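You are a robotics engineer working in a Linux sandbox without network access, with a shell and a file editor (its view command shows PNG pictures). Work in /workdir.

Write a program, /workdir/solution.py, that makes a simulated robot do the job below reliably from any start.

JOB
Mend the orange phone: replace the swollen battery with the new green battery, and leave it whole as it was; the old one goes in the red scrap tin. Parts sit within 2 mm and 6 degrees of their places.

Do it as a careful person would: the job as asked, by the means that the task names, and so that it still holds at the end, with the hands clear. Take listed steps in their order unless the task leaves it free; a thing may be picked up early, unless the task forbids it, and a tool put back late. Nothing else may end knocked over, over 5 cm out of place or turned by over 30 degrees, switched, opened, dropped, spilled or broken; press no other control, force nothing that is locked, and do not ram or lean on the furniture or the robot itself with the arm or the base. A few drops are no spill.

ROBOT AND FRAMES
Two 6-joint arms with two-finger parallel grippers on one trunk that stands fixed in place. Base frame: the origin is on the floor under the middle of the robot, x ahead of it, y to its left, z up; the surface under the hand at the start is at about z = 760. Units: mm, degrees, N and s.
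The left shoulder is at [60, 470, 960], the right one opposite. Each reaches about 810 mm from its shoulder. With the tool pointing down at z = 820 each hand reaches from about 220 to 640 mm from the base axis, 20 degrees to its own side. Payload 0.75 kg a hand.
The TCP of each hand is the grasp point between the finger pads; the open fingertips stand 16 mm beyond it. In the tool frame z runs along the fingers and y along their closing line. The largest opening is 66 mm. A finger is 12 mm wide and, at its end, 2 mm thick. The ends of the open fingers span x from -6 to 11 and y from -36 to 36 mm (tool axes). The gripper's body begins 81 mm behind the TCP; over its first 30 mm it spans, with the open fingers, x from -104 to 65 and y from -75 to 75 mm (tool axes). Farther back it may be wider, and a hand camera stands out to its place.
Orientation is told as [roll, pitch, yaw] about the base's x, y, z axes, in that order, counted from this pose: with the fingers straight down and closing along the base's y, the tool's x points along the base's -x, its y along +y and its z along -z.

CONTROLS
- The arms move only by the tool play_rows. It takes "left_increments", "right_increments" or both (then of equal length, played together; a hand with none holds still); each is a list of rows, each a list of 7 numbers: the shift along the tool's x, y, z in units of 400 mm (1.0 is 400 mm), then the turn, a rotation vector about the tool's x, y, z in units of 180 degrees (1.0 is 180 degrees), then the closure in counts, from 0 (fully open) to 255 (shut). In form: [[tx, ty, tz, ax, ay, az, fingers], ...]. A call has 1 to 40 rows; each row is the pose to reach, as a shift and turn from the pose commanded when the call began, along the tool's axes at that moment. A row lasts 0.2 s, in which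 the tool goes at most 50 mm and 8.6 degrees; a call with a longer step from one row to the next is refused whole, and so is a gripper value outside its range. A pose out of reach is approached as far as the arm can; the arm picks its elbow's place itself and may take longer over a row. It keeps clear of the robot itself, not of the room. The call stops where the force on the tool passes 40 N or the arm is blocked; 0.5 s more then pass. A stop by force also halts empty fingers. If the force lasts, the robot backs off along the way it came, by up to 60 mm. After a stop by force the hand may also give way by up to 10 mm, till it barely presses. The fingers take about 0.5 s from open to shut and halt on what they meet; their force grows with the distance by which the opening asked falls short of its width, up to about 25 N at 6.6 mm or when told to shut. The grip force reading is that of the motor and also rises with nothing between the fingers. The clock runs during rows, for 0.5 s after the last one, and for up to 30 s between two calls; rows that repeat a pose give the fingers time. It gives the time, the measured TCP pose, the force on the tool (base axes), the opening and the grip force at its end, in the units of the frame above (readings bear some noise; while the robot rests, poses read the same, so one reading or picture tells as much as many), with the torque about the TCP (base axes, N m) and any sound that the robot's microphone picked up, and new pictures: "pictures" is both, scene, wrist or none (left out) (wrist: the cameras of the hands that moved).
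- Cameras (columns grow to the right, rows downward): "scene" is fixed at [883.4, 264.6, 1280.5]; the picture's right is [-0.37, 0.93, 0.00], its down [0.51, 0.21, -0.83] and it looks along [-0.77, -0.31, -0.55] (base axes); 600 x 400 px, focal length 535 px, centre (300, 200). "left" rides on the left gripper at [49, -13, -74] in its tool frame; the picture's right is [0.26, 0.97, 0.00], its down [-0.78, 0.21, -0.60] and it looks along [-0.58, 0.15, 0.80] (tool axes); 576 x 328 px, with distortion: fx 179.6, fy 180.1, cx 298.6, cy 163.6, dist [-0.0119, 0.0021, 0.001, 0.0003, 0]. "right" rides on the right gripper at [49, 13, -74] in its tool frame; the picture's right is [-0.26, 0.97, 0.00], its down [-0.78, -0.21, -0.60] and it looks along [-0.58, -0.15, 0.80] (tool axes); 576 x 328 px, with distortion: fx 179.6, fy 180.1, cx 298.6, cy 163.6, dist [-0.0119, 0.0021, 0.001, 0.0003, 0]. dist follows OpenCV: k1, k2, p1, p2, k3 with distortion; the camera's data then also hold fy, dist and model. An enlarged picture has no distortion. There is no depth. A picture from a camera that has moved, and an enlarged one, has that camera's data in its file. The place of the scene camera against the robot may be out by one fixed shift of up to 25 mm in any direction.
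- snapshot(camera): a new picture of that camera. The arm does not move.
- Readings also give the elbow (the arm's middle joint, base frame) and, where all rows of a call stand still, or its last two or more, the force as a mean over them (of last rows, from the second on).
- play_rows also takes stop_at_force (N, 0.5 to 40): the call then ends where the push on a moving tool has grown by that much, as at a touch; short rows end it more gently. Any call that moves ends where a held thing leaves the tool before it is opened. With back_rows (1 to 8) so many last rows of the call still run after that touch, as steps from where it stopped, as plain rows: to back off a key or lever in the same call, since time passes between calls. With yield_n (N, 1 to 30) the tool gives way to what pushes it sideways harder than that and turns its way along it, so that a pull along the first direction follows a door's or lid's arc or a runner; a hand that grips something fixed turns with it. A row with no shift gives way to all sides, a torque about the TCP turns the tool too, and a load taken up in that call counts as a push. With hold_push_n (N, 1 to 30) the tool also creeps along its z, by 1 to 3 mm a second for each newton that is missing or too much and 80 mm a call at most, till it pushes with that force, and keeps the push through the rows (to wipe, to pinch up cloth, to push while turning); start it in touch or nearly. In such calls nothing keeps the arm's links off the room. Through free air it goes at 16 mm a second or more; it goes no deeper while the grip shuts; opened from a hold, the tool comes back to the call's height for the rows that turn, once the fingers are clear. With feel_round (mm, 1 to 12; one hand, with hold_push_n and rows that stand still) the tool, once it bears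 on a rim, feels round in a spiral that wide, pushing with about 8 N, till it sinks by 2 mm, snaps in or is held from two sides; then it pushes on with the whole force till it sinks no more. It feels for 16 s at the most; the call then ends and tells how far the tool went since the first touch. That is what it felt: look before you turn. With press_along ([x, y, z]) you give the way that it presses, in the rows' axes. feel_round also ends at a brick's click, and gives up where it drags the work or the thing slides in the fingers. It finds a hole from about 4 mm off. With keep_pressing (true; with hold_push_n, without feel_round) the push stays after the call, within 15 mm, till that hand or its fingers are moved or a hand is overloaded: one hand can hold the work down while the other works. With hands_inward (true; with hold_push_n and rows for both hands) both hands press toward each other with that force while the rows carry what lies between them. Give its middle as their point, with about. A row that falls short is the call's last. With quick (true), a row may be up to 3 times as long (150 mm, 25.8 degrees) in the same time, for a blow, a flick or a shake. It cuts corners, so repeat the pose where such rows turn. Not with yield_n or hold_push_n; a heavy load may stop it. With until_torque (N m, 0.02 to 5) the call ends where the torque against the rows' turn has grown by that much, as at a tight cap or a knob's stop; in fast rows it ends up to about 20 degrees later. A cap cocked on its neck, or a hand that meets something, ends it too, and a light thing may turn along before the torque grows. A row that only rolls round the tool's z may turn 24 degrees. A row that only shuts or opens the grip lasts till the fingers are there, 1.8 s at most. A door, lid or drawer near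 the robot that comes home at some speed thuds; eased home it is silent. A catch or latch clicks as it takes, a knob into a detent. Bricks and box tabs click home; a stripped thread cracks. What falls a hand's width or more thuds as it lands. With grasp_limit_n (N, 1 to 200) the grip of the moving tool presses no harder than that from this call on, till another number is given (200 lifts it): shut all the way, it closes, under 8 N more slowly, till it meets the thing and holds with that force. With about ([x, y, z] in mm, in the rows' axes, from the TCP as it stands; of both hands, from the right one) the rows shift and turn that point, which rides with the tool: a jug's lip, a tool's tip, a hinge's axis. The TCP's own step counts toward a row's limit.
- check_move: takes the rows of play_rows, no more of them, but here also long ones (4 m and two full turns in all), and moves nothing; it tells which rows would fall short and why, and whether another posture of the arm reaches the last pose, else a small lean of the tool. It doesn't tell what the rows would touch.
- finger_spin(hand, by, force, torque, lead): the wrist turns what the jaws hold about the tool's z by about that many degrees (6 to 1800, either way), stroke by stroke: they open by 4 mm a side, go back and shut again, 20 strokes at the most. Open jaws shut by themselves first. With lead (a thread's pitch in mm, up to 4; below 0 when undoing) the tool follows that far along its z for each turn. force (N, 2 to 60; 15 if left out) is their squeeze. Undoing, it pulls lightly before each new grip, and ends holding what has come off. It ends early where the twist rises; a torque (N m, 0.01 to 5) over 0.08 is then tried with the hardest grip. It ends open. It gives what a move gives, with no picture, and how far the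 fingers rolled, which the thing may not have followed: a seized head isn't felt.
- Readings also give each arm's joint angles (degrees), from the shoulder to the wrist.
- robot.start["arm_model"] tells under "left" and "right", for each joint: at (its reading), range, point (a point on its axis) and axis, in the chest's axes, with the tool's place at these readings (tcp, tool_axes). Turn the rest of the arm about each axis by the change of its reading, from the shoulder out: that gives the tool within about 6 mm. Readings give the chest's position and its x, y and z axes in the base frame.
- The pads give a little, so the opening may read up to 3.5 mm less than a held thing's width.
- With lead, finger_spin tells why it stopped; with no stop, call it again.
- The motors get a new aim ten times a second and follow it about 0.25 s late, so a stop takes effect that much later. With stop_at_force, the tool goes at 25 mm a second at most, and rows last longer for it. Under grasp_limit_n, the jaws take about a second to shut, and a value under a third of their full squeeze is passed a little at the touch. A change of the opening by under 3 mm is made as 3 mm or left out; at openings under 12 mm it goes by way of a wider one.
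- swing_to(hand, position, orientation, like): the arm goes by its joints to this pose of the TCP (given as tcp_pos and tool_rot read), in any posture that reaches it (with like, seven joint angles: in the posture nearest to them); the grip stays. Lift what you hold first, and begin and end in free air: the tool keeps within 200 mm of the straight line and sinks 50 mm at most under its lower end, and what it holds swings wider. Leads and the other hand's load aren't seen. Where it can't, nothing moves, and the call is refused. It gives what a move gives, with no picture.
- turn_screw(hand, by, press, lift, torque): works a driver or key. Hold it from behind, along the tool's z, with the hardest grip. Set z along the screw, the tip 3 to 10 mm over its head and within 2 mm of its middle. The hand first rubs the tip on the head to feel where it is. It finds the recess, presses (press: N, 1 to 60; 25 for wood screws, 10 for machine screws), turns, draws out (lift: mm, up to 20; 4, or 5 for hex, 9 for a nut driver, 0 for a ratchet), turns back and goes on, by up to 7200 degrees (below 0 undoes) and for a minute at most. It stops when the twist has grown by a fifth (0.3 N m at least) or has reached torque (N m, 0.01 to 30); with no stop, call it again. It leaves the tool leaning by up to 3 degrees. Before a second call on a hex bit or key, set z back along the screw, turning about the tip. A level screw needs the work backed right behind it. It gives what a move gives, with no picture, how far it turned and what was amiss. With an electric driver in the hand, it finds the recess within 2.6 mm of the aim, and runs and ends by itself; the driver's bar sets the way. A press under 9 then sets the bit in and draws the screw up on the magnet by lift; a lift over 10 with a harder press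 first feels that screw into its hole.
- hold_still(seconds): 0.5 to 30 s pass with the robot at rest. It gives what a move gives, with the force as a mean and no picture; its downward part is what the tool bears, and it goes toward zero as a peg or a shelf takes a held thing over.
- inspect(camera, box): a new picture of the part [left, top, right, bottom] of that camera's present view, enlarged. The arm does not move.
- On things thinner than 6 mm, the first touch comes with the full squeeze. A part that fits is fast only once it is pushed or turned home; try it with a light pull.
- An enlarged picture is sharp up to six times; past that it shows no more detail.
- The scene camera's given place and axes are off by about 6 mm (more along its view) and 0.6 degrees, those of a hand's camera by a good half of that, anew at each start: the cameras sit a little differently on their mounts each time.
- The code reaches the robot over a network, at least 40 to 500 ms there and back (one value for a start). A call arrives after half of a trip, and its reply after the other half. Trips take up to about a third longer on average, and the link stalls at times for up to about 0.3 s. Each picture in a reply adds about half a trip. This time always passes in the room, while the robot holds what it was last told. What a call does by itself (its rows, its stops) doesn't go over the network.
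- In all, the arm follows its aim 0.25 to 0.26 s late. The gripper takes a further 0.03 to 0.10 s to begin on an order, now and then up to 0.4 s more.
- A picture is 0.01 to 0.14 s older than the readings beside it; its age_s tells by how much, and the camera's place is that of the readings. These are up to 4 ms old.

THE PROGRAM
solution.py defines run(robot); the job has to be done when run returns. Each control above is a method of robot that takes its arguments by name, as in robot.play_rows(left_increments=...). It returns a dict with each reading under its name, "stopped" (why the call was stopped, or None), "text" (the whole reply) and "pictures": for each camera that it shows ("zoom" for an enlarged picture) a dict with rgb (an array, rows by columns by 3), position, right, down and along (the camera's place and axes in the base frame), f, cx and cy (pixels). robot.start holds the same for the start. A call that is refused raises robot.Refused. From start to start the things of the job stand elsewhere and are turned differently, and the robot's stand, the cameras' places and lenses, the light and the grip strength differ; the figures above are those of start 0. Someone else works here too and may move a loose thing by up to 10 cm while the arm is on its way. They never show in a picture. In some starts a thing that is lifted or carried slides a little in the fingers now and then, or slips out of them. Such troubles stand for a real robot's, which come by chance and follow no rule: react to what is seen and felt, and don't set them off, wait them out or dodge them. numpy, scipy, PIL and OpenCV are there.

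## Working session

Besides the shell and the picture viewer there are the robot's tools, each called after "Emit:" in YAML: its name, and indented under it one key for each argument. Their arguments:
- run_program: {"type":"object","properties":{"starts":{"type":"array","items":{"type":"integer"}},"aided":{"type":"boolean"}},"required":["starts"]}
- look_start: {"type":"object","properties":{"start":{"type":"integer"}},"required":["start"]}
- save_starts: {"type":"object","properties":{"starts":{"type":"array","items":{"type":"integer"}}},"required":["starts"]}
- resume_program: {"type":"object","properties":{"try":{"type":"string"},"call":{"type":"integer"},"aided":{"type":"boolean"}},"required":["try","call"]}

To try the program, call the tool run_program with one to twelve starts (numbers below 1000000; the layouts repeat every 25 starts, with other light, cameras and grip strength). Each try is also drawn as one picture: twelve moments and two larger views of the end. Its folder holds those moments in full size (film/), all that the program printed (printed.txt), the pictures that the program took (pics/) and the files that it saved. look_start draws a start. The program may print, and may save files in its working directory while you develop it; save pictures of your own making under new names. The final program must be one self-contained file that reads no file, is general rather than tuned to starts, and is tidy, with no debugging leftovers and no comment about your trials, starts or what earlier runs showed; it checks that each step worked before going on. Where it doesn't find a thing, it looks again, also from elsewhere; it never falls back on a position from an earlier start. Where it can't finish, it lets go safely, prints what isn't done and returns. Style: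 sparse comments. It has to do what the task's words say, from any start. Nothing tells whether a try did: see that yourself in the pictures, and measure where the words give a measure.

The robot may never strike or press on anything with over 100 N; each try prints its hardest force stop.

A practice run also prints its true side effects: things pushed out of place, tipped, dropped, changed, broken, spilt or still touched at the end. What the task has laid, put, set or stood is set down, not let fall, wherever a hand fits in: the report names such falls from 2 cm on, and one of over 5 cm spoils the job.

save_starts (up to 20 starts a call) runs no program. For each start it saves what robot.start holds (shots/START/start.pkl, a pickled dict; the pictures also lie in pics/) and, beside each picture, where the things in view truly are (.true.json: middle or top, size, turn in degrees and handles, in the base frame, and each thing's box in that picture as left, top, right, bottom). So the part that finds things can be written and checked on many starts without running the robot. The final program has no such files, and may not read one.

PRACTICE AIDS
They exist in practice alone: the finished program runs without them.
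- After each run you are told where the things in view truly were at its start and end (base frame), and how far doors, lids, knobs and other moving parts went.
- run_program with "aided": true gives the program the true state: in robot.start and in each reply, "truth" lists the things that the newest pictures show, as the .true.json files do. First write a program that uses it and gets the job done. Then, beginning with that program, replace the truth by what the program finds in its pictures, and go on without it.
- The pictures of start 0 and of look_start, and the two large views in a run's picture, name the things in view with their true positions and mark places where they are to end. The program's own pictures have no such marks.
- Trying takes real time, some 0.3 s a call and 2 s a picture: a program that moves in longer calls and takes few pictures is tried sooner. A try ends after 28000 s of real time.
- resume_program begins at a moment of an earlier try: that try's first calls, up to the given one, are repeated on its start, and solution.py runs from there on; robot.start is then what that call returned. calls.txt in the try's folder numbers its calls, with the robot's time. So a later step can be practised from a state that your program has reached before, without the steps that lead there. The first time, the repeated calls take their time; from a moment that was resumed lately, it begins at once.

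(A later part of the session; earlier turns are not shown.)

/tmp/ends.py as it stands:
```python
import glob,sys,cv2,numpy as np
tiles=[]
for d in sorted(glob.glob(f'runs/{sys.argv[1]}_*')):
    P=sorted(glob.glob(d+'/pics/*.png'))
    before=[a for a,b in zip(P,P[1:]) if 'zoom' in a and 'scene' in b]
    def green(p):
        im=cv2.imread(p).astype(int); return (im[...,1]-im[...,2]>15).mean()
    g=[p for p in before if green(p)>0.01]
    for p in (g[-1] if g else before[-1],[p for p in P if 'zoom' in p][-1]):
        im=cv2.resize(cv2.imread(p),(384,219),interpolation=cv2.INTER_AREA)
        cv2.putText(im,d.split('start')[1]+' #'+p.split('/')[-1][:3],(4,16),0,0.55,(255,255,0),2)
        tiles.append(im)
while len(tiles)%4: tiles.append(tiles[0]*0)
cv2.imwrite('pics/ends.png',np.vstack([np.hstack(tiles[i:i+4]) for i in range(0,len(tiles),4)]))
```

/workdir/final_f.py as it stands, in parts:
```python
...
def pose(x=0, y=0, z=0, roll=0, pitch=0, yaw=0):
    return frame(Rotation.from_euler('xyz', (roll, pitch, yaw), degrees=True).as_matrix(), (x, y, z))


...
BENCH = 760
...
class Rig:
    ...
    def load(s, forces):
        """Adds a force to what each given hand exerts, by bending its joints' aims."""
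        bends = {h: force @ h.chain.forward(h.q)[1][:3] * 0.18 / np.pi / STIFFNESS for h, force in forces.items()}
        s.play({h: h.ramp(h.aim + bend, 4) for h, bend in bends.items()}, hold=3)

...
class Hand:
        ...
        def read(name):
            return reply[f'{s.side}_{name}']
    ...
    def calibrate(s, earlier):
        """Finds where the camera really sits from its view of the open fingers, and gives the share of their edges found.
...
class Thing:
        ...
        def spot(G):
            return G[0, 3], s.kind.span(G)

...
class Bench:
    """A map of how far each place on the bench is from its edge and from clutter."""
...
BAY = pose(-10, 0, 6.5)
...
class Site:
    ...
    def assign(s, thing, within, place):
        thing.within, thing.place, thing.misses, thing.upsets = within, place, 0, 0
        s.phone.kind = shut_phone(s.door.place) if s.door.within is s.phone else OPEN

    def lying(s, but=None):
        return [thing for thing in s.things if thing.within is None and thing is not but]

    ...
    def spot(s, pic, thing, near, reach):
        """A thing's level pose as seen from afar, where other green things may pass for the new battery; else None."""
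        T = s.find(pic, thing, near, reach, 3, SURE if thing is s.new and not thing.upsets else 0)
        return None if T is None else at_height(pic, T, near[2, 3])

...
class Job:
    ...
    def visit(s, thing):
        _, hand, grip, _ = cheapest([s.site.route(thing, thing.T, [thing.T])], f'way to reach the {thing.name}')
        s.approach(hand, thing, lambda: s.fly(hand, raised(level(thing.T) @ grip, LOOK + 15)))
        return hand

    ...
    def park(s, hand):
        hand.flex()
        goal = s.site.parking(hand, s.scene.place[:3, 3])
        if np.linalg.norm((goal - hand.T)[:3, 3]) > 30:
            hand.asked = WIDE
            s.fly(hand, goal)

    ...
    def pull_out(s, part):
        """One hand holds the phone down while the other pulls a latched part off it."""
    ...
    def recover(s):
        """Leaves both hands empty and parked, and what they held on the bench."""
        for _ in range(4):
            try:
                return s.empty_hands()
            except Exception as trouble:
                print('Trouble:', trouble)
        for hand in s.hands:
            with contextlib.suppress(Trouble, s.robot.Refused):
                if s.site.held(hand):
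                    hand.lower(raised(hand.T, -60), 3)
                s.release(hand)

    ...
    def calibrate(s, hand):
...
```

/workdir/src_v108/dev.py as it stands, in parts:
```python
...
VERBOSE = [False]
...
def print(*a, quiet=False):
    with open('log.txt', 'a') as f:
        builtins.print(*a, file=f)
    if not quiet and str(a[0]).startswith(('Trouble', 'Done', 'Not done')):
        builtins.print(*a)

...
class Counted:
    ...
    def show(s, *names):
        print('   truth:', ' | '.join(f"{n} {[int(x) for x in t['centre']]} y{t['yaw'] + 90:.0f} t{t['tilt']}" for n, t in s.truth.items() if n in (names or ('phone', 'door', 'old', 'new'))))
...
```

```bash
cd /workdir && python3 /tmp/ends.py 111; cat runs/111_start285/printed.txt; ls runs/111_start285/film; ls runs/111_start285/pics | grep png | tr '\n' ' '; echo; awk '{printf "%s:%s:%s ", $1,$2,substr($4,1,4)}' runs/111_start285/calls.txt | cut -c1-6000
```

```text
Trouble: stopped in row 4 (right hand): the force on the tool passed its limit at 43 N (the readings are from after the stop); the commanded pose is now the measured one
Done.
00_0s.png
01_28s.png
02_54s.png
03_77s.png
04_115s.png
05_157s.png
06_213s.png
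07_292s.png
08_407s.png
09_457s.png
10_513s.png
11_562s.png
000_left.png 000_right.png 000_scene.png 005_zoom.png 009_zoom.png 012_scene.png 014_left.png 015_zoom.png 018_scene.png 019_scene.png 020_scene.png 023_left.png 024_zoom.png 026_zoom.png 030_zoom.png 032_zoom.png 036_zoom.png 050_left.png 051_zoom.png 055_right.png 057_zoom.png 060_zoom.png 067_zoom.png 070_zoom.png 077_left.png 078_zoom.png 081_zoom.png 087_zoom.png 090_zoom.png 104_zoom.png 114_left.png 115_zoom.png 118_scene.png 119_scene.png 121_right.png 122_zoom.png 126_zoom.png 135_zoom.png 137_zoom.png 142_left.png 143_zoom.png 146_zoom.png 150_zoom.png 153_zoom.png 164_left.png 166_zoom.png 169_zoom.png 180_left.png 181_zoom.png 182_left.png 183_zoom.png 185_scene.png 187_right.png 188_zoom.png 191_zoom.png 205_zoom.png 208_zoom.png 211_zoom.png 214_right.png 215_zoom.png 221_zoom.png 232_zoom.png 244_zoom.png 247_zoom.png 255_zoom.png 262_zoom.png 276_zoom.png 308_scene.png 310_left.png 311_zoom.png 313_zoom.png 320_zoom.png 322_zoom.png 325_left.png 326_zoom.png 327_zoom.png 342_left.png 343_zoom.png 346_scene.png 348_left.png 349_zoom.png 352_zoom.png 357_zoom.png 359_zoom.png 362_left.png 363_zoom.png 369_zoom.png 373_zoom.png 379_zoom.png 385_zoom.png 388_scene.png 390_left.png 391_zoom.png 393_zoom.png 400_zoom.png 402_zoom.png 406_zoom.png 418_left.png 419_zoom.png 
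1:3.6:play 2:6.7:play 3:9.2:play 4:9.7:insp 5:12.2:play 6:14.7:play 7:15.3:insp 8:17.9:play 9:18.2:snap 10:22.2:play 11:22.6:snap 12:23.3:insp 13:27.4:play 14:27.8:snap 15:28.8:snap 16:29.8:snap 17:36.3:play 18:36.6:snap 19:37.4:insp 20:39.3:play 21:39.7:insp 22:41.1:play 23:42.3:play 24:42.7:insp 25:46.0:play 26:46.4:insp 27:48.7:play 28:51.5:play 29:51.9:insp 30:53.8:play 31:54.9:play 32:56.2:play 33:57.2:play 34:58.4:play 35:59.5:play 36:60.6:play 37:62.3:play 38:64.2:play 39:66.1:play 40:66.5:snap 41:67.2:insp 42:72.2:play 43:76.8:play 44:77.2:snap 45:77.9:insp 46:79.8:play 47:81.1:play 48:81.5:insp 49:83.0:play 50:84.2:play 51:85.2:play 52:86.3:play 53:87.4:play 54:87.8:insp 55:90.2:play 56:90.6:insp 57:93.6:play 58:95.9:play 59:97.8:play 60:102.7:play 61:103.1:snap 62:103.7:insp 63:105.6:play 64:106.7:play 65:107.1:insp 66:108.4:play 67:109.4:play 68:110.7:play 69:111.7:play 70:112.1:insp 71:114.6:play 72:115.0:insp 73:116.6:play 74:118.5:play 75:120.2:play 76:122.3:play 77:125.0:play 78:127.0:play 79:128.8:play 80:134.1:play 81:136.0:play 82:138.4:play 83:138.8:insp 84:140.6:play 85:141.7:play 86:142.8:play 87:144.0:play 88:145.1:play 89:146.8:play 90:148.7:play 91:150.4:play 92:150.8:snap 93:151.5:insp 94:156.8:play 95:157.2:snap 96:158.1:snap 97:163.8:play 98:164.2:snap 99:165.1:insp 100:167.0:play 101:168.1:play 102:168.5:insp 103:169.9:play 104:171.0:play 105:172.1:play 106:173.3:play 107:174.4:play 108:175.5:play 109:176.8:play 110:177.2:insp 111:179.7:play 112:180.1:insp 113:182.7:play 114:185.0:play 115:189.9:play 116:190.2:snap 117:190.9:insp 118:192.8:play 119:193.9:play 120:194.2:insp 121:195.5:play 122:196.7:play 123:197.8:play 124:198.1:insp 125:200.6:play 126:201.0:insp 127:202.7:play 128:204.6:play 129:206.7:play 130:209.2:play 131:211.1:play 132:212.8:play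 133:218.2:play 134:219.9:play 135:223.8:play 136:224.2:snap 137:225.0:insp 138:226.9:play 139:228.8:play 140:229.1:insp 141:231.1:play 142:232.2:play 143:233.3:play 144:234.4:play 145:235.5:play 146:236.7:play 147:238.2:play 148:240.1:play 149:241.8:play 150:242.2:snap 151:242.9:insp 152:243.4:snap 153:244.1:insp 154:248.0:play 155:248.3:snap 156:252.6:play 157:253.0:snap 158:253.7:insp 159:255.5:play 160:256.6:play 161:257.0:insp 162:258.3:play 163:259.6:play 164:260.7:play 165:261.7:play 166:262.8:play 167:263.9:play 168:265.0:play 169:266.2:play 170:267.2:play 171:268.3:play 172:269.4:play 173:270.7:play 174:271.0:insp 175:272.3:play 176:273.3:play 177:273.7:insp 178:276.2:play 179:276.6:insp 180:278.5:play 181:284.5:play 182:284.9:snap 183:285.9:insp 184:287.9:play 185:290.1:play 186:291.8:play 187:292.9:play 188:293.3:insp 189:294.6:play 190:295.7:play 191:296.9:play 192:298.0:play 193:299.1:play 194:300.2:play 195:301.3:play 196:302.4:play 197:303.5:play 198:304.6:play 199:304.9:insp 200:306.3:play 201:307.4:play 202:308.5:play 203:309.5:play 204:310.6:play 205:311.7:play 206:312.8:play 207:314.0:play 208:315.0:play 209:316.1:play 210:316.5:insp 211:318.4:play 212:320.1:play 213:320.4:insp 214:321.7:play 215:322.8:play 216:323.9:play 217:324.9:play 218:326.1:play 219:327.1:play 220:327.5:insp 221:328.7:play 222:329.8:play 223:330.9:play 224:332.1:play 225:333.2:play 226:334.2:play 227:334.6:insp 228:336.7:play 229:338.6:play 230:340.5:play 231:342.4:play 232:344.3:play 233:346.1:play 234:348.0:play 235:349.9:play 236:351.8:play 237:355.4:play 238:357.2:play 239:358.9:play 240:359.3:insp 241:361.8:play 242:363.6:play 243:364.7:play 244:365.8:play 245:367.0:play 246:368.0:play 247:369.1:play 248:370.2:play 249:371.3:play 250:372.3:play 251:373.4:play 252:374.5:play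 253:375.6:play 254:376.8:play 255:378.7:play 256:380.6:play 257:382.5:play 258:384.4:play 259:386.2:play 260:388.1:play 261:390.0:play 262:391.9:play 263:393.5:play 264:394.9:play 265:396.2:play 266:398.3:play 267:400.0:play 268:406.5:play 269:406.9:snap 270:413.1:play 271:413.5:snap 272:414.2:insp 273:416.5:play 274:416.9:insp 275:418.6:play 276:419.6:play 277:420.7:play 278:421.8:play 279:422.9:play 280:424.0:play 281:424.4:insp 282:427.2:play 283:427.6:insp 284:430.0:play 285:430.4:snap 286:431.3:insp 287:431.9:insp 288:433.9:play 289:434.9:play 290:436.2:play 291:437.3:play 292:438.4:play 293:439.4:play 294:440.5:play 295:441.6:play 296:442.7:play 297:443.9:play 298:445.0:play 299:446.8:play 300:448.4:play 301:450.1:play 302:450.5:snap 303:451.4:insp 304:456.9:play 305:457.3:snap 306:463.4:play 307:463.8:snap 308:464.5:insp 309:466.3:play 310:467.4:play 311:467.7:insp 312:468.9:play 313:470.1:play 314:471.2:play 315:472.3:play 316:472.6:insp 317:475.1:play 318:475.5:insp 319:477.8:play 320:479.5:play 321:479.9:snap 322:480.8:insp 323:482.6:play 324:484.7:play 325:486.4:play 326:487.6:play 327:488.0:insp 328:489.3:play 329:490.4:play 330:491.4:play 331:491.8:insp 332:493.1:play 333:494.3:play 334:495.4:play 335:496.4:play 336:497.5:play 337:498.0:insp 338:500.1:play 339:502.0:play 340:503.8:play 341:505.8:play 342:507.4:play 343:507.9:insp 344:512.8:play 345:513.2:snap 346:519.2:play 347:519.6:snap 348:520.3:insp 349:522.1:play 350:522.5:insp 351:524.6:play 352:525.7:play 353:526.8:play 354:527.9:play 355:529.0:play 356:530.0:play 357:530.4:insp 358:534.3:play 359:534.6:insp 360:537.6:play 361:541.3:play 362:541.7:insp 363:543.6:play 364:544.6:play 365:545.7:play 366:546.8:play 367:547.9:play 368:549.0:play 369:550.1:play 370:551.1:play 371:552.8:play 372:554.5:play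 373:556.2:play 374:556.7:snap 375:557.4:insp 376:561.6:play 
```

View /workdir/pics/ends.png

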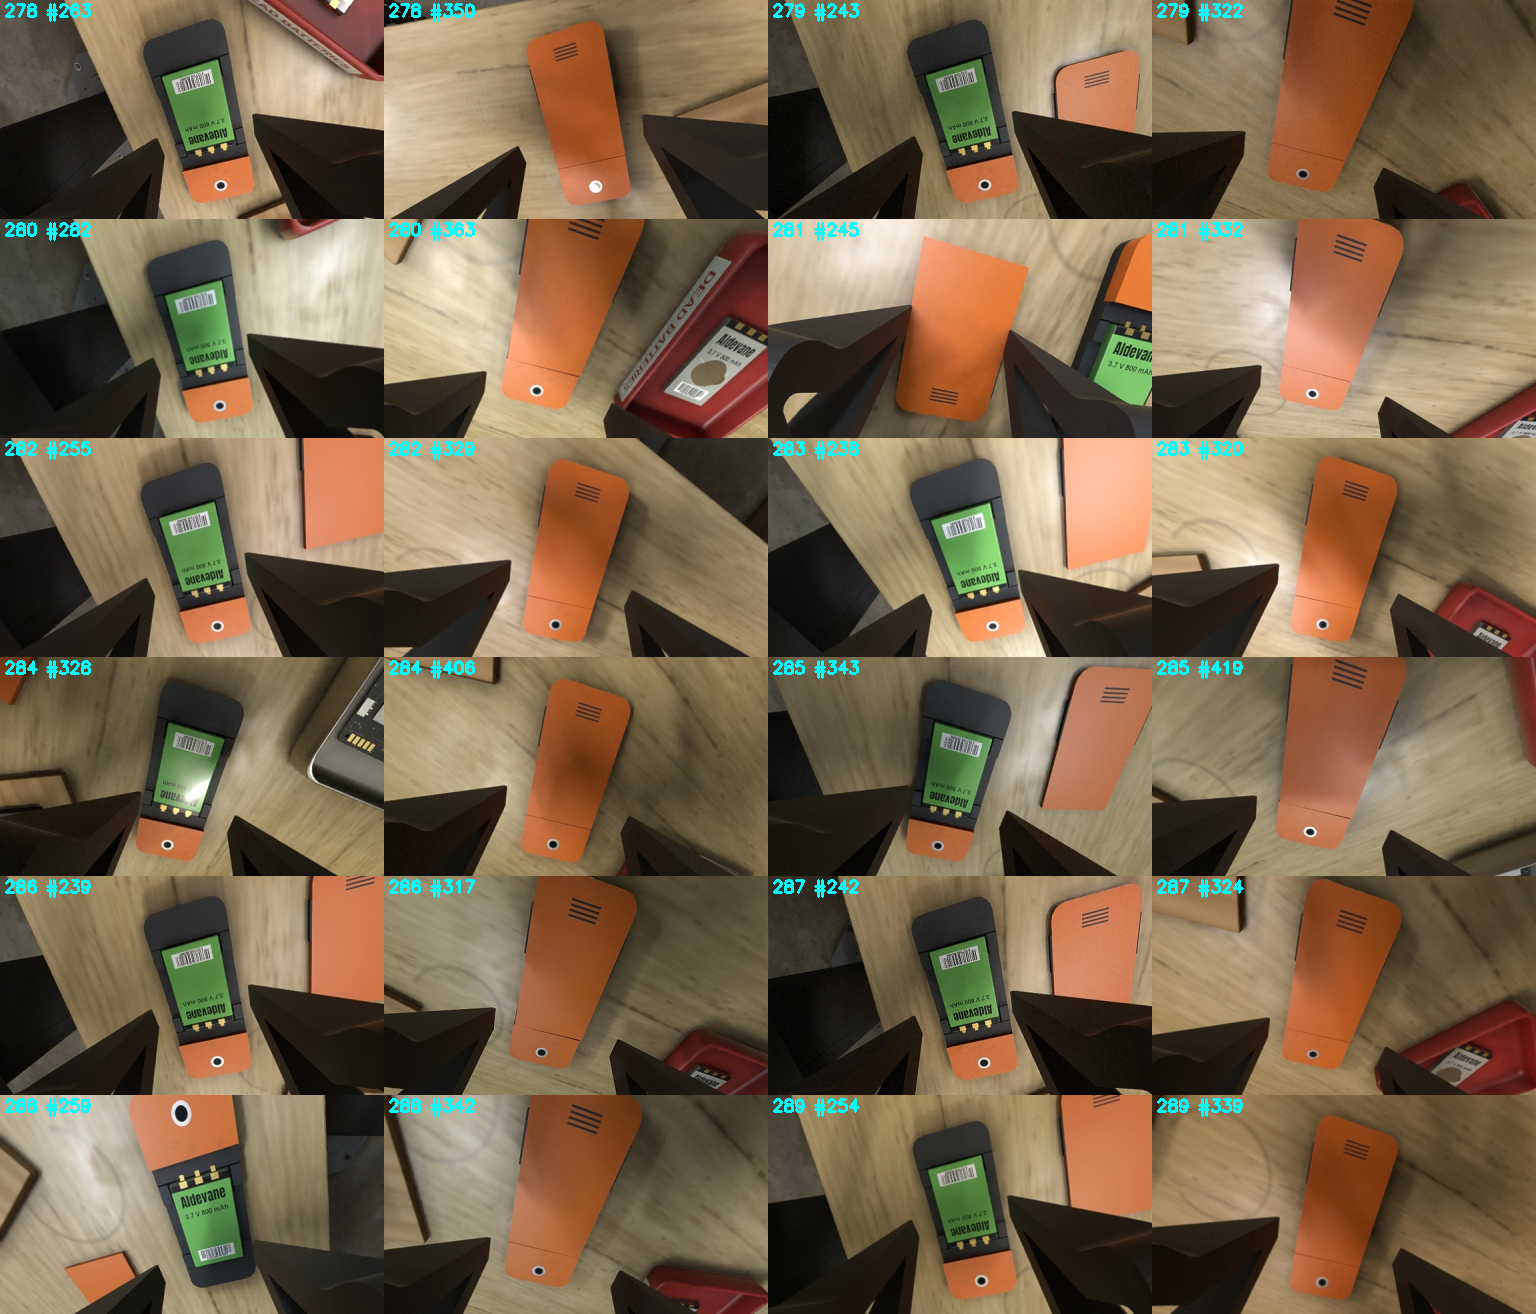

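View /workdir/runs/111_start285/film.png

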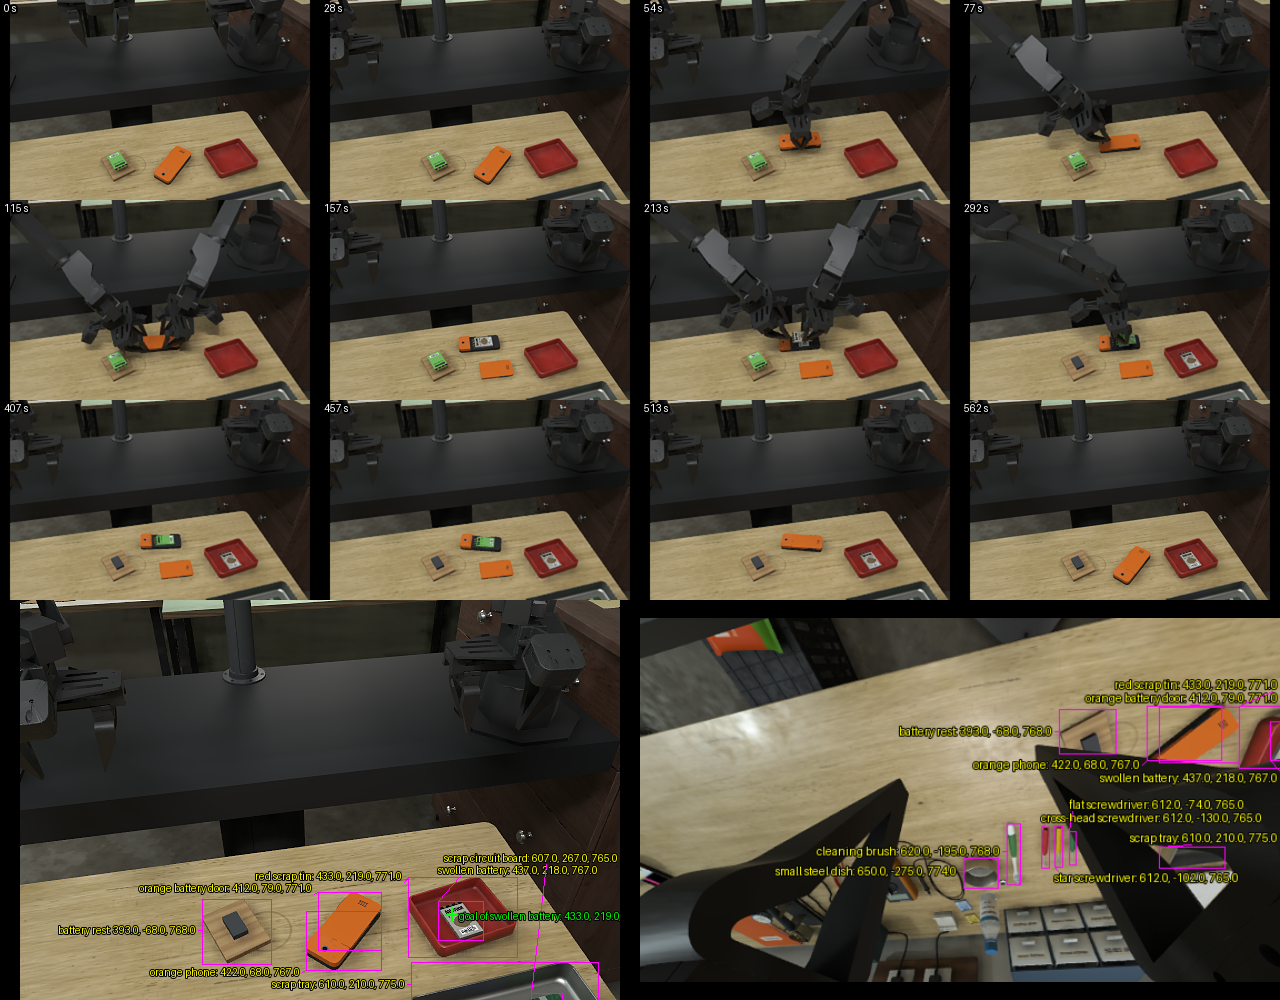

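```bash
cd /workdir && ls runs/111_start281/pics | grep png | tr '\n' ' ' | cut -c600-1400; python3 - <<'E'
import cv2,numpy as np,glob
L=[f'runs/111_start285/pics/{n}.png' for n in ('232_zoom','244_zoom','262_zoom','276_zoom','311_zoom','322_zoom','326_zoom','327_zoom','343_zoom')]
P=sorted(glob.glob('runs/111_start281/pics/*.png'))
b=[a for a,c in zip(P,P[1:]) if 'zoom' in a and 'scene' in c]
print(b)
z=[p for p in P if 'zoom' in p and 245<int(p.split('/')[-1][:3])]
L+=[b[-3],z[5],z[6]]
T=[]
for p in L:
    im=cv2.resize(cv2.imread(p),(512,292),interpolation=cv2.INTER_AREA)
    cv2.putText(im,p.split('start')[1][:3]+' #'+p.split('/')[-1][:3],(4,16),0,0.55,(255,255,0),2);T.append(im)
cv2.imwrite('pics/chk285.png',np.vstack([np.hstack(T[i:i+3]) for i in range(0,12,3)]))
import json
for n in ('322_zoom','326_zoom','327_zoom'):
    print(n,json.load(open(f'runs/111_start285/pics/{n}.json'))['position'])
E
```

```text
zoom.png 161_zoom.png 173_left.png 174_zoom.png 175_left.png 176_zoom.png 179_scene.png 181_right.png 182_zoom.png 184_zoom.png 192_zoom.png 194_zoom.png 197_right.png 198_zoom.png 204_zoom.png 213_zoom.png 222_zoom.png 229_zoom.png 231_scene.png 233_left.png 234_zoom.png 238_zoom.png 242_zoom.png 245_zoom.png 255_scene.png 257_left.png 258_zoom.png 261_zoom.png 264_zoom.png 266_zoom.png 270_left.png 271_zoom.png 276_zoom.png 279_zoom.png 290_zoom.png 297_zoom.png 300_scene.png 302_left.png 303_zoom.png 305_zoom.png 313_zoom.png 315_zoom.png 319_zoom.png 331_left.png 332_zoom.png 
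['runs/111_start281/pics/009_zoom.png', 'runs/111_start281/pics/014_zoom.png', 'runs/111_start281/pics/111_zoom.png', 'runs/111_start281/pics/176_zoom.png', 'runs/111_start281/pics/229_zoom.png', 'runs/111_start281/pics/245_zoom.png', 'runs/111_start281/pics/297_zoom.png']
322_zoom [330.4, 115.0, 858.3]
326_zoom [331.5, 114.6, 869.5]
327_zoom [331.5, 114.6, 869.5]
```

View /workdir/pics/chk285.png

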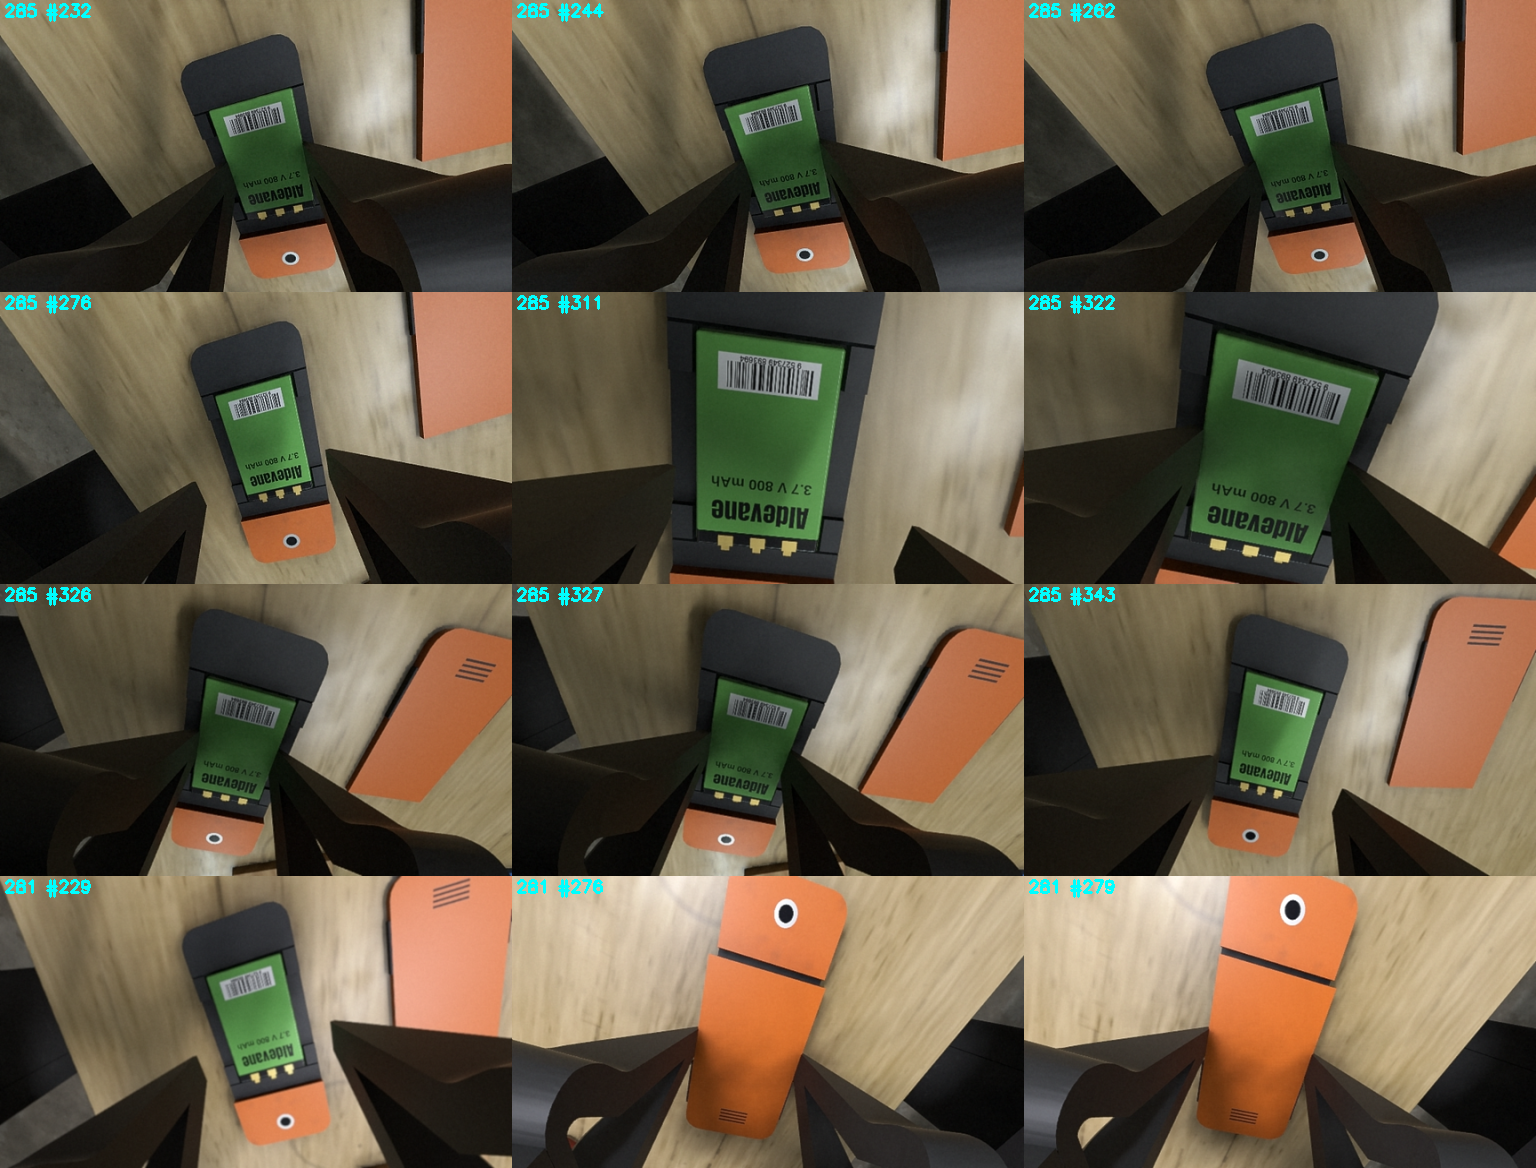

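```bash
cd /workdir && cat mk.sh; ls src; cat src/dev.py; for f in src/*.py; do case $f in src/geo.py|src/see.py|src/arm.py|src/bench.py|src/plan.py|src/job.py|src/dev.py) ;; *) echo "=== $f"; wc -l $f;; esac; done; grep -n '#DEV' src/*.py | cut -c1-220
```

```text
cat src/geo.py src/see.py src/arm.py src/bench.py src/plan.py src/dev.py src/job.py $(for a in "$@"; do echo src/$a.py; done) > solution.py
python3 -m py_compile solution.py
arm.py
bench.py
dev.py
geo.py
job.py
plan.py
see.py
see_old.txt
x1.py
x10.py
x11.py
x12.py
x13.py
x14.py
x15.py
x16.py
x17.py
x18.py
x19.py
x2.py
x20.py
x21.py
x22.py
x23.py
x3.py
x4.py
x5.py
x6.py
x7.py
x8.py
x9.py
xh.py

import pickle, glob, os
np.set_printoptions(suppress=True, precision=1, linewidth=200)
MOVES = []
VERBOSE = [False]

import builtins
def print(*a, quiet=False):
    with open('log.txt', 'a') as f:
        builtins.print(*a, file=f)
    if not quiet and str(a[0]).startswith(('Trouble', 'Done', 'Not done')):
        builtins.print(*a)

def note(*a):
    print('  ', *[round(float(x), 2) if isinstance(x, float) else ' '.join(str(x).split()) for x in a])

def rel(T):
    return np.r_[T[:3, 3], Rotation.from_matrix(T[:3, :3]).as_euler('xyz', degrees=True)]

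def reltip(T):
    return rel(T @ DOWN)

def log(rig, part, reply):
    extra = [l for l in reply['text'].split('\n') if not l.startswith(('left_', 'right_', 'time_s', 'chest', 'stops so')) and 'joints allow' not in l]
    for h in part:
        MOVES.append((h.side, h.q.copy(), h.aim.copy(), h.force.copy(), len(part[h])))
        if VERBOSE[0] or extra:
            print(f"#{rig.robot.n} t{reply['time_s']} {h.side} at", h.T[:3, 3], 'lag', error(h.T, h.command)[:3], 'F', h.force, 'q', h.q, 'aim', h.aim - h.q, 'open', h.opening, extra or '')

SHORT = {'orange phone': 'phone', 'orange battery door': 'door', 'swollen battery': 'old', 'new green battery': 'new', 'red scrap tin': 'tin', 'battery rest': 'rest'}

class Counted:
    def __init__(s, robot, n=0):
        s._r, s.n, s.start, s.Refused = robot, n, robot.start, robot.Refused
        s.truth = {}
        s.keep(robot.start)
    def keep(s, r):
        s.t = r.get('time_s', getattr(s, 't', 0))
        for t in r.get('truth', []):
            if t['name'] in SHORT and 'centre' in t:
                s.truth[SHORT[t['name']]] = t
        s.seen = [SHORT[t['name']] for t in r.get('truth', []) if t['name'] in SHORT and 'centre' in t]
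    def __getattr__(s, k):
        f = getattr(s._r, k)
        def g(*a, **kw):
            s.n += 1
            r = f(*a, **kw)
            s.keep(r)
            return r
        return g
    def show(s, *names):
        print('   truth:', ' | '.join(f"{n} {[int(x) for x in t['centre']]} y{t['yaw'] + 90:.0f} t{t['tilt']}" for n, t in s.truth.items() if n in (names or ('phone', 'door', 'old', 'new'))))
    def true(s, name):
        t = s.truth[name]
        T = pose(*t['centre'][:2], t['foot_top_z'][0], yaw=t['yaw'] + 90)
        return T @ pose(15) if name == 'door' else T

class Saver(pickle.Pickler):
    def persistent_id(s, o):
        if isinstance(o, Kind):
            return next((k for k in 'OPEN DOOR NEW OLD TIN REST NEW_BACK OLD_BACK DOOR_BACK'.split() if globals()[k] is o), 'SHUT')
        return 'robot' if isinstance(o, Counted) else None
    def reducer_override(s, o):
        if isinstance(o, Picture):
            return Picture, (o.data,), dict(place=o.place)
        if isinstance(o, type) and o.__name__ in globals() and globals()[o.__name__] is o and o.__module__ == Rig.__module__:
            return eval, (f'__import__("builtins").SOL["{o.__name__}"]',)
        return NotImplemented

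def save(name, robot, state):
    with open(name + '.pkl', 'wb') as f:
        pickle.dump((robot.n, robot.truth), f)
        Saver(f).dump(state)
    print('CHECKPOINT', name, robot.n)

def load(robot, run, name):
    builtins.SOL = globals()
    with open(sorted(glob.glob(f'/workdir/runs/{run}*'))[-1] + f'/{name}.pkl', 'rb') as f:
        n, truth = pickle.load(f)
        robot = Counted(robot, n)
        robot.truth = {**truth, **robot.truth}
        u = pickle.Unpickler(f)
        u.persistent_load = lambda k: robot if k == 'robot' else globals()[k]
        return robot, u.load()

def draw(pic, name, z=1.5):
    im = cv2.resize(pic.rgb[..., ::-1].astype(np.uint8), None, fx=z, fy=z, interpolation=cv2.INTER_CUBIC)
    L = getattr(pic, 'last', None)
    if L:
        for p, o, sh, r in zip(L['uv'], L['ok'], L['shown'], L['res']):
            c = (255, 0, 0) if not sh else (0, 255, 0) if o and abs(r) < 0.6 else (0, 255, 255) if o and abs(r) < 1.2 else (0, 0, 255)
            cv2.circle(im, tuple(int(x) for x in np.clip((p + 0.5) * z, -9999, 9999)), 1, c, -1)
    cv2.imwrite(name + '.jpg', im)



def seen(job, hand, pic, thing, T, share, what):
    n = job.robot.n
    key = {'swollen battery': 'old', 'new battery': 'new'}.get(thing.name, thing.name)
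    side = hand.side if hand else ''
    share = np.round(share, 2).tolist()
    if T is None:
        note(f'#{n}', side, what, key, 'NOT FOUND', share)
    elif hand:
        note(f'#{n}', side, what, key, 'at', rel(T), 'tip', reltip(inv(T) @ hand.T), share)
    elif moved(T, thing.T):
        note(f'#{n}', what, key, 'MOVED to', rel(T), 'from', rel(thing.T), share)
    if hand:
        draw(pic, f'fit{n:03d}_{key}_{what}', 1)
    kind = next((k for k in 'OPEN DOOR NEW OLD TIN REST NEW_BACK OLD_BACK DOOR_BACK'.split() if globals()[k] is thing.kind), 'SHUT')
    with open('looks.pkl', 'ab') as f:
        pickle.dump(dict(n=n, side=side, what=what, kind=kind, place=pic.place, hidden=cv2.imencode('.png', pic.hidden.astype(np.uint8))[1],
                         expected=thing.T, T=T, share=share, truth={k: dict(v) for k, v in job.robot.truth.items()}, hand=hand and hand.T), f)

def troubled(job):
    print(f'   at call {job.robot.n}', [(h.side, h.T[:3, 3], h.opening, h.force) for h in job.hands])
    if job.robot.truth: job.robot.show()

def begin(job, name):
    print(f'== {name}  (call {job.robot.n}, t {job.robot.t})')
    if job.robot.truth: job.robot.show()
    save('step' + name.split()[0] + name.split()[-1], job.robot, job)
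=== src/x1.py
66 src/x1.py
=== src/x10.py
36 src/x10.py
=== src/x11.py
42 src/x11.py
=== src/x12.py
18 src/x12.py
=== src/x13.py
31 src/x13.py
=== src/x14.py
31 src/x14.py
=== src/x15.py
17 src/x15.py
=== src/x16.py
15 src/x16.py
=== src/x17.py
17 src/x17.py
=== src/x18.py
22 src/x18.py
=== src/x19.py
26 src/x19.py
=== src/x2.py
32 src/x2.py
=== src/x20.py
7 src/x20.py
=== src/x21.py
21 src/x21.py
=== src/x22.py
20 src/x22.py
=== src/x23.py
29 src/x23.py
=== src/x3.py
44 src/x3.py
=== src/x4.py
33 src/x4.py
=== src/x5.py
29 src/x5.py
=== src/x6.py
20 src/x6.py
=== src/x7.py
11 src/x7.py
=== src/x8.py
34 src/x8.py
=== src/x9.py
13 src/x9.py
=== src/xh.py
45 src/xh.py
src/arm.py:114:        if heard and control != 'play_rows': note('HEARD in', control, heard)  #DEV
src/arm.py:127:            log(s, part, reply)  #DEV
src/arm.py:248:        note(s.side, 'settled', _, error(s.T, goal)[:3] @ axes, e[3:], 'F', s.force)  #DEV
src/arm.py:256:        note(s.side, 'lowered', _, error(s.T, goal), 'F', s.force)  #DEV
src/arm.py:303:        note(s.side, 'calibration', undelta(inv(s.T) @ T), share)  #DEV
src/arm.py:304:        draw(merged, f'fit{s.rig.robot.n:03d}_fingers', 1)  #DEV
src/job.py:27:            seen(s, None, s.scene, thing, T, 0, 'scene')  #DEV
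src/job.py:51:                note('hunt', thing.name, x, y, pic.found)  #DEV
src/job.py:66:            seen(s, hand, pic, part, T, share, 'held')  #DEV
src/job.py:82:                note('SIDE', thing.name, 'front' if side is thing.front else 'back')  #DEV
src/job.py:92:            note('GAUGE', undelta(offset), share, better)  #DEV
src/job.py:96:        fit(pic, T, thing.kind.edges, (2,), (50, 50, 50, *turns))  #DEV
src/job.py:109:            seen(s, hand, pic, thing, T, pic.found, 'wide')  #DEV
src/job.py:115:            seen(s, hand, pic, thing, T, share, 'zoom')  #DEV
src/job.py:121:            note(hand.side, 'skew', rel(frame(hand.skew))[3:], 'lift', hand.lift)  #DEV
src/job.py:171:        note('drawn', shift, hand.force)  #DEV
src/job.py:203:                note('narrowed', hand.opening)  #DEV
src/job.py:254:        note('fetch', thing.name, hand.side, reltip(grip), cost)  #DEV
src/job.py:273:            hand.picture()  #DEV
src/job.py:275:            hand.picture()  #DEV
src/job.py:278:            note('laid over', rel(inv(T) @ foot), reltip(inv(T) @ hand.T), hand.force, hand.opening)  #DEV
src/job.py:279:            hand.picture()  #DEV
src/job.py:312:                note('pull', worker.T[2, 3] - start[2, 3], worker.force, np.linalg.norm(worker.force), 'at', worker.T[:3, 3], 'holder', holder.T[:3, 3], holder.force, s.rig.catches)  #DEV
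src/job.py:318:                note('lifted', worker.T[2, 3] - start[2, 3], worker.force, s.rig.catches)  #DEV
src/job.py:330:        note('phone to', rel(goal))  #DEV
src/job.py:340:        note('misfit', off)  #DEV
src/job.py:373:            note('press', hand.T[:3, 3], hand.force, s.rig.catches)  #DEV
src/job.py:398:        note('tug', (part.T - s.phone.T @ part.seat)[:3, 3])  #DEV
src/job.py:456:                troubled(s)  #DEV
src/job.py:484:        note('shift', shift)  #DEV
src/job.py:570:                troubled(s)  #DEV
src/job.py:576:    robot = Counted(robot)  #DEV
src/job.py:582:        begin(job, name)  #DEV
src/plan.py:91:        note('scrapped', s.tin.gap(s.old.box() * (1, 1, 0)).max(), (s.old.T - s.tin.T)[2, 3])  #DEV
src/see.py:299:    pic.last = dict(uv=uv, ok=ok, shown=shown, res=target - at, P=P, b=b)  #DEV
src/see.py:336:                found[-1] += (score, share)  #DEV
src/see.py:337:    pic.found = np.round([f[2:] for f in sorted(found, key=lambda f: -f[0])], 2).tolist()  #DEV
src/see.py:338:    if found: fit(pic, max(found, key=lambda f: f[0])[1], kind.edges, (3,), sigma)  #DEV
```

```bash
cd /workdir && cat > src/x24.py <<'E'


def run(robot):
    robot = Counted(robot, 305)
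    start = robot.start
    pics = {c: robot.snapshot(camera=c)['pictures'][c] for c in ('scene', 'left', 'right')}
    r = robot.hold_still(seconds=0.5)
    first = pickle.load(open('/workdir/shots/285/start.pkl', 'rb'))
    robot.start = {**first, **r, 'pictures': pics}
    job = Job(robot); site = job.site
    site.assign(job.door, None, pose(400, 100, BENCH)); site.assign(job.old, job.tin, pose(z=4)); site.assign(job.new, job.phone, BAY)
    for thing in (job.phone, job.door, job.tin):
        thing.T, thing.misses = site.spot(job.scene, thing, thing.T, 330), 0
    site.rest.T = pose(393, -68, BENCH, yaw=20)
    site.bench = Bench(job.scene, site.lying())
    for hand in job.hands:
        job.calibrate(hand); job.park(hand)
    job.park(job.visit(job.phone))
    robot.show()
    VERBOSE[0] = False
    job.pull_out(job.new)
    builtins.print('catches', job.rig.catches)
    builtins.print(''.join(l[:200].rstrip() + '\n' for l in open('log.txt') if 'pull' in l or 'truth' in l))
    builtins.print(''.join(l[-150:] for l in open('log.txt') if 'heard' in l))
E
sh mk.sh x24
```

```text
(no output)
```

Emit:
save_starts:
  starts: [285]

```text
shots/285: start.pkl, pics/000_scene.true.json, pics/000_right.true.json, pics/000_left.true.json
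```

Emit:
resume_program:
  try: "111_start285"
  call: 305
  aided: true

```text
start 285: the program crashed; ended at 545 s after 52 calls; force stops 1, the hardest at 43 N; side effects: rp phone is still touched; rp new is still touched; picture: runs/113_start285/film.png
truly, at the start (base frame, mm): orange phone middle [422.0, 70.0, 767.0], turned -136.0 degrees; new green battery middle [393.0, -68.0, 779.0], turned -70.0 degrees; orange battery door middle [411.0, 81.0, 772.0], turned -136.0 degrees; red scrap tin top [433.0, 219.0, 764.0], turned -81.0 degrees; red scrap tin middle [433.0, 219.0, 771.0], turned -81.0 degrees; battery rest middle [393.0, -68.0, 768.0], turned -70.0 degrees; scrap tray middle [610.0, 210.0, 775.0], turned -87.0 degrees; scrap circuit board middle [607.0, 267.0, 765.0], turned -87.0 degrees; scrap circuit board middle [610.0, 211.0, 765.0], turned -87.0 degrees; scrap circuit board middle [613.0, 155.0, 765.0], turned -87.0 degrees; flat screwdriver middle [612.0, -74.0, 765.0], turned 4.0 degrees; star screwdriver middle [612.0, -102.0, 765.0], turned 1.0 degrees; cross-head screwdriver middle [612.0, -130.0, 765.0], turned -2.0 degrees; plastic pry tool middle [610.0, -35.0, 762.0], turned 2.0 degrees
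truly, at the end (base frame, mm): orange phone middle [341.0, 50.0, 767.0], turned 163.0 degrees; new green battery middle [344.0, 60.0, 769.0], turned 164.0 degrees; orange battery door middle [435.0, 75.0, 762.0], turned 176.0 degrees; swollen battery middle [437.0, 218.0, 767.0], turned 99.0 degrees; red scrap tin top [433.0, 219.0, 764.0], turned -81.0 degrees; battery rest middle [393.0, -68.0, 768.0], turned -70.0 degrees; red scrap tin middle [433.0, 219.0, 771.0], turned -81.0 degrees; scrap tray middle [610.0, 210.0, 775.0], turned -87.0 degrees; scrap circuit board middle [607.0, 267.0, 765.0], turned -87.0 degrees
truly, parts that move: kitchen scale tare button slides from 0 (shut) to 2 (open) mm: -0 at the start, -0 to -0 on the way, -0 at the end
Traceback (most recent call last):
  File "solution.py", line 1823, in run
    job.pull_out(job.new)
    ~~~~~~~~~~~~^^^^^^^^^
  File "solution.py", line 1511, in pull_out
    s.take(worker, part, part.pull)
    ~~~~~~^^^^^^^^^^^^^^^^^^^^^^^^^
  File "solution.py", line 1426, in take
    raise Trouble(f'the fingers missed the {thing.name}')
<run_path>.Trouble: the fingers missed the new battery
```

```bash
cd /workdir && cut -c1-230 runs/113_start285/log.txt | tail -32; ls runs/113_start285 | head -40; python3 - <<'E'
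import cv2,numpy as np,glob
P=sorted(glob.glob('runs/113_start285/fit*.jpg'))[-3:]+sorted(glob.glob('runs/113_start285/film/*.png'))[-1:]
T=[cv2.resize(cv2.imread(p),(700,400),interpolation=cv2.INTER_AREA) for p in P]
cv2.imwrite('pics/chk285b.png',np.vstack([np.hstack(T[:2]),np.hstack(T[2:])]))
E
```

```text
   left calibration [-0.2 -4.8 0.1 0. 0.1 0.2] 1.0
   right calibration [-0.9 -1.2 -5.6 -0. -0. 0.2] 1.0
   #317 left wide phone at [ 335. 51.6 766.2 -0.8 -1.6 -101.9] tip [-26.2 8.5 58.1 0.8 1.8 -4.2] [[0.76, 0.79]]
   #318 left zoom phone at [ 334.9 51.2 765. -3.3 -6.1 -102.5] tip [-21.8 5.6 61.5 3. 6.4 -3.3] 0.79
   truth: phone [342, 55, 767] y254 t0 | new [345, 64, 769] y254 t0 | door [435, 75, 762] y266 t0 | old [437, 218, 767] y189 t0
   #321 right wide phone at [ 343.6 56.6 762.4 -0.4 0.3 -110. ] tip [40.4 -5. 55.1 -3.1 25.1 6.4] [[0.69, 0.86]]
   #322 right zoom phone at [ 343.6 57.1 764.2 -1.2 2.5 -109.9] tip [38.8 -5.6 54.8 -2.5 22.8 6.5] 0.91
   right skew [-2.7 -0.3 -0. ] lift -2.6
   right settled 2 [-0.1 -1.1 0.1] [ 0.1 -0.2 0. ] F [-1.2 -2.9 1. ]
   #326 right zoom phone at [ 343.9 55.3 759. 0.1 -0.3 -109.7] tip [30.8 -0.9 20.9 0.1 32.5 -0.1] 0.88
   right settled 5 [-0.5 -0.1 -0.2] [ 0.2 -0.3 0.4] F [ 0.4 2.7 -1.8]
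   #332 right zoom phone at [ 344.1 55.5 757.9 0.2 -0.7 -109.7] tip [29.8 -0.2 4.2 0.2 32.6 0.5] 0.86
   #334 right zoom phone at [ 343.4 55.5 757.8 0.1 -1.4 -110.1] tip [29.8 0.1 4.6 -0.1 33.3 0.8] 0.98
   #339 left wide new at [ 343. 56.7 775.9 -0.3 -0.5 -101.2] tip [-12.6 2.1 35.7 -0.6 18.8 171.1] [[1.01, 0.88]]
   #340 left zoom new at [ 343. 56.6 775.4 -0.8 -1.2 -101. ] tip [-12.3 1.8 36.3 -0.9 18. 170.8] 0.96
   left settled 2 [-0.1 -0.8 -0.5] [-0. 0.2 0.1] F [-1.6 1.7 1.5]
   #344 left zoom new at [ 344.2 59.2 773.9 -0.9 -1.3 -100.7] tip [ 0.9 -0. 12.2 0.1 17.9 179.9] 0.9
   left settled 5 [-1.9 0.6 0.5] [-0.2 -0.1 -0.3] F [ 0.1 -4.3 8.3]
   #351 left zoom new at [ 345.5 59.7 774. -1. -1.5 -100.6] tip [ 0.7 -1.8 2.1 -0.3 18.1 179.3] 0.9
   left settled 2 [0.3 0.8 0.7] [-0.1 0.2 0. ] F [-4.9 3.9 7.2]
   #356 left zoom new at [ 345.8 59.3 774.4 -1.1 -1.7 -100.7] tip [ -2.6 -1.2 2.1 0.1 17.9 -179.9] 0.91
calls.txt
film
film.png
fit311_fingers.jpg
fit314_fingers.jpg
fit317_phone_wide.jpg
fit318_phone_zoom.jpg
fit321_phone_wide.jpg
fit322_phone_zoom.jpg
fit326_phone_zoom.jpg
fit332_phone_zoom.jpg
fit334_phone_zoom.jpg
fit339_new_wide.jpg
fit340_new_zoom.jpg
fit344_new_zoom.jpg
fit351_new_zoom.jpg
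fit356_new_zoom.jpg
log.txt
looks.pkl
pics
printed.txt
solution.py
```

View /workdir/runs/113_start285/film.png

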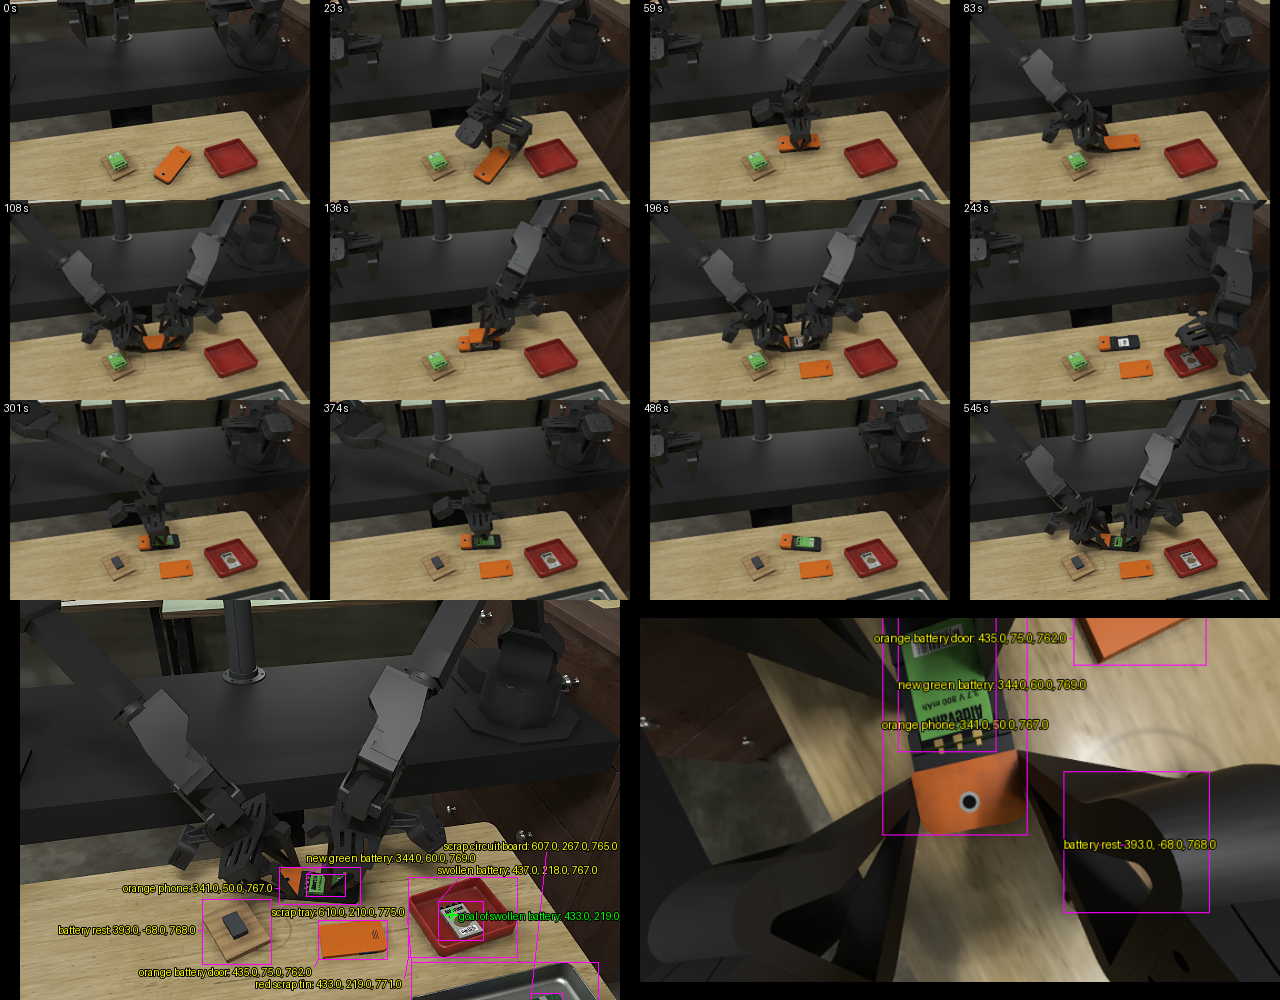

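```bash
cd /workdir && python3 - <<'E'
p='src/x24.py';t=open(p).read()
t=t.replace("    job.pull_out(job.new)\n","""    for _ in range(4):
        try:
            job.pull_out(job.new)
            break
        except Trouble as e:
            print('Trouble:', e, [h.opening for h in job.hands])
            job.recover()
""")
open(p,'w').write(t)
E
sh mk.sh x24
```

```text
(no output)
```

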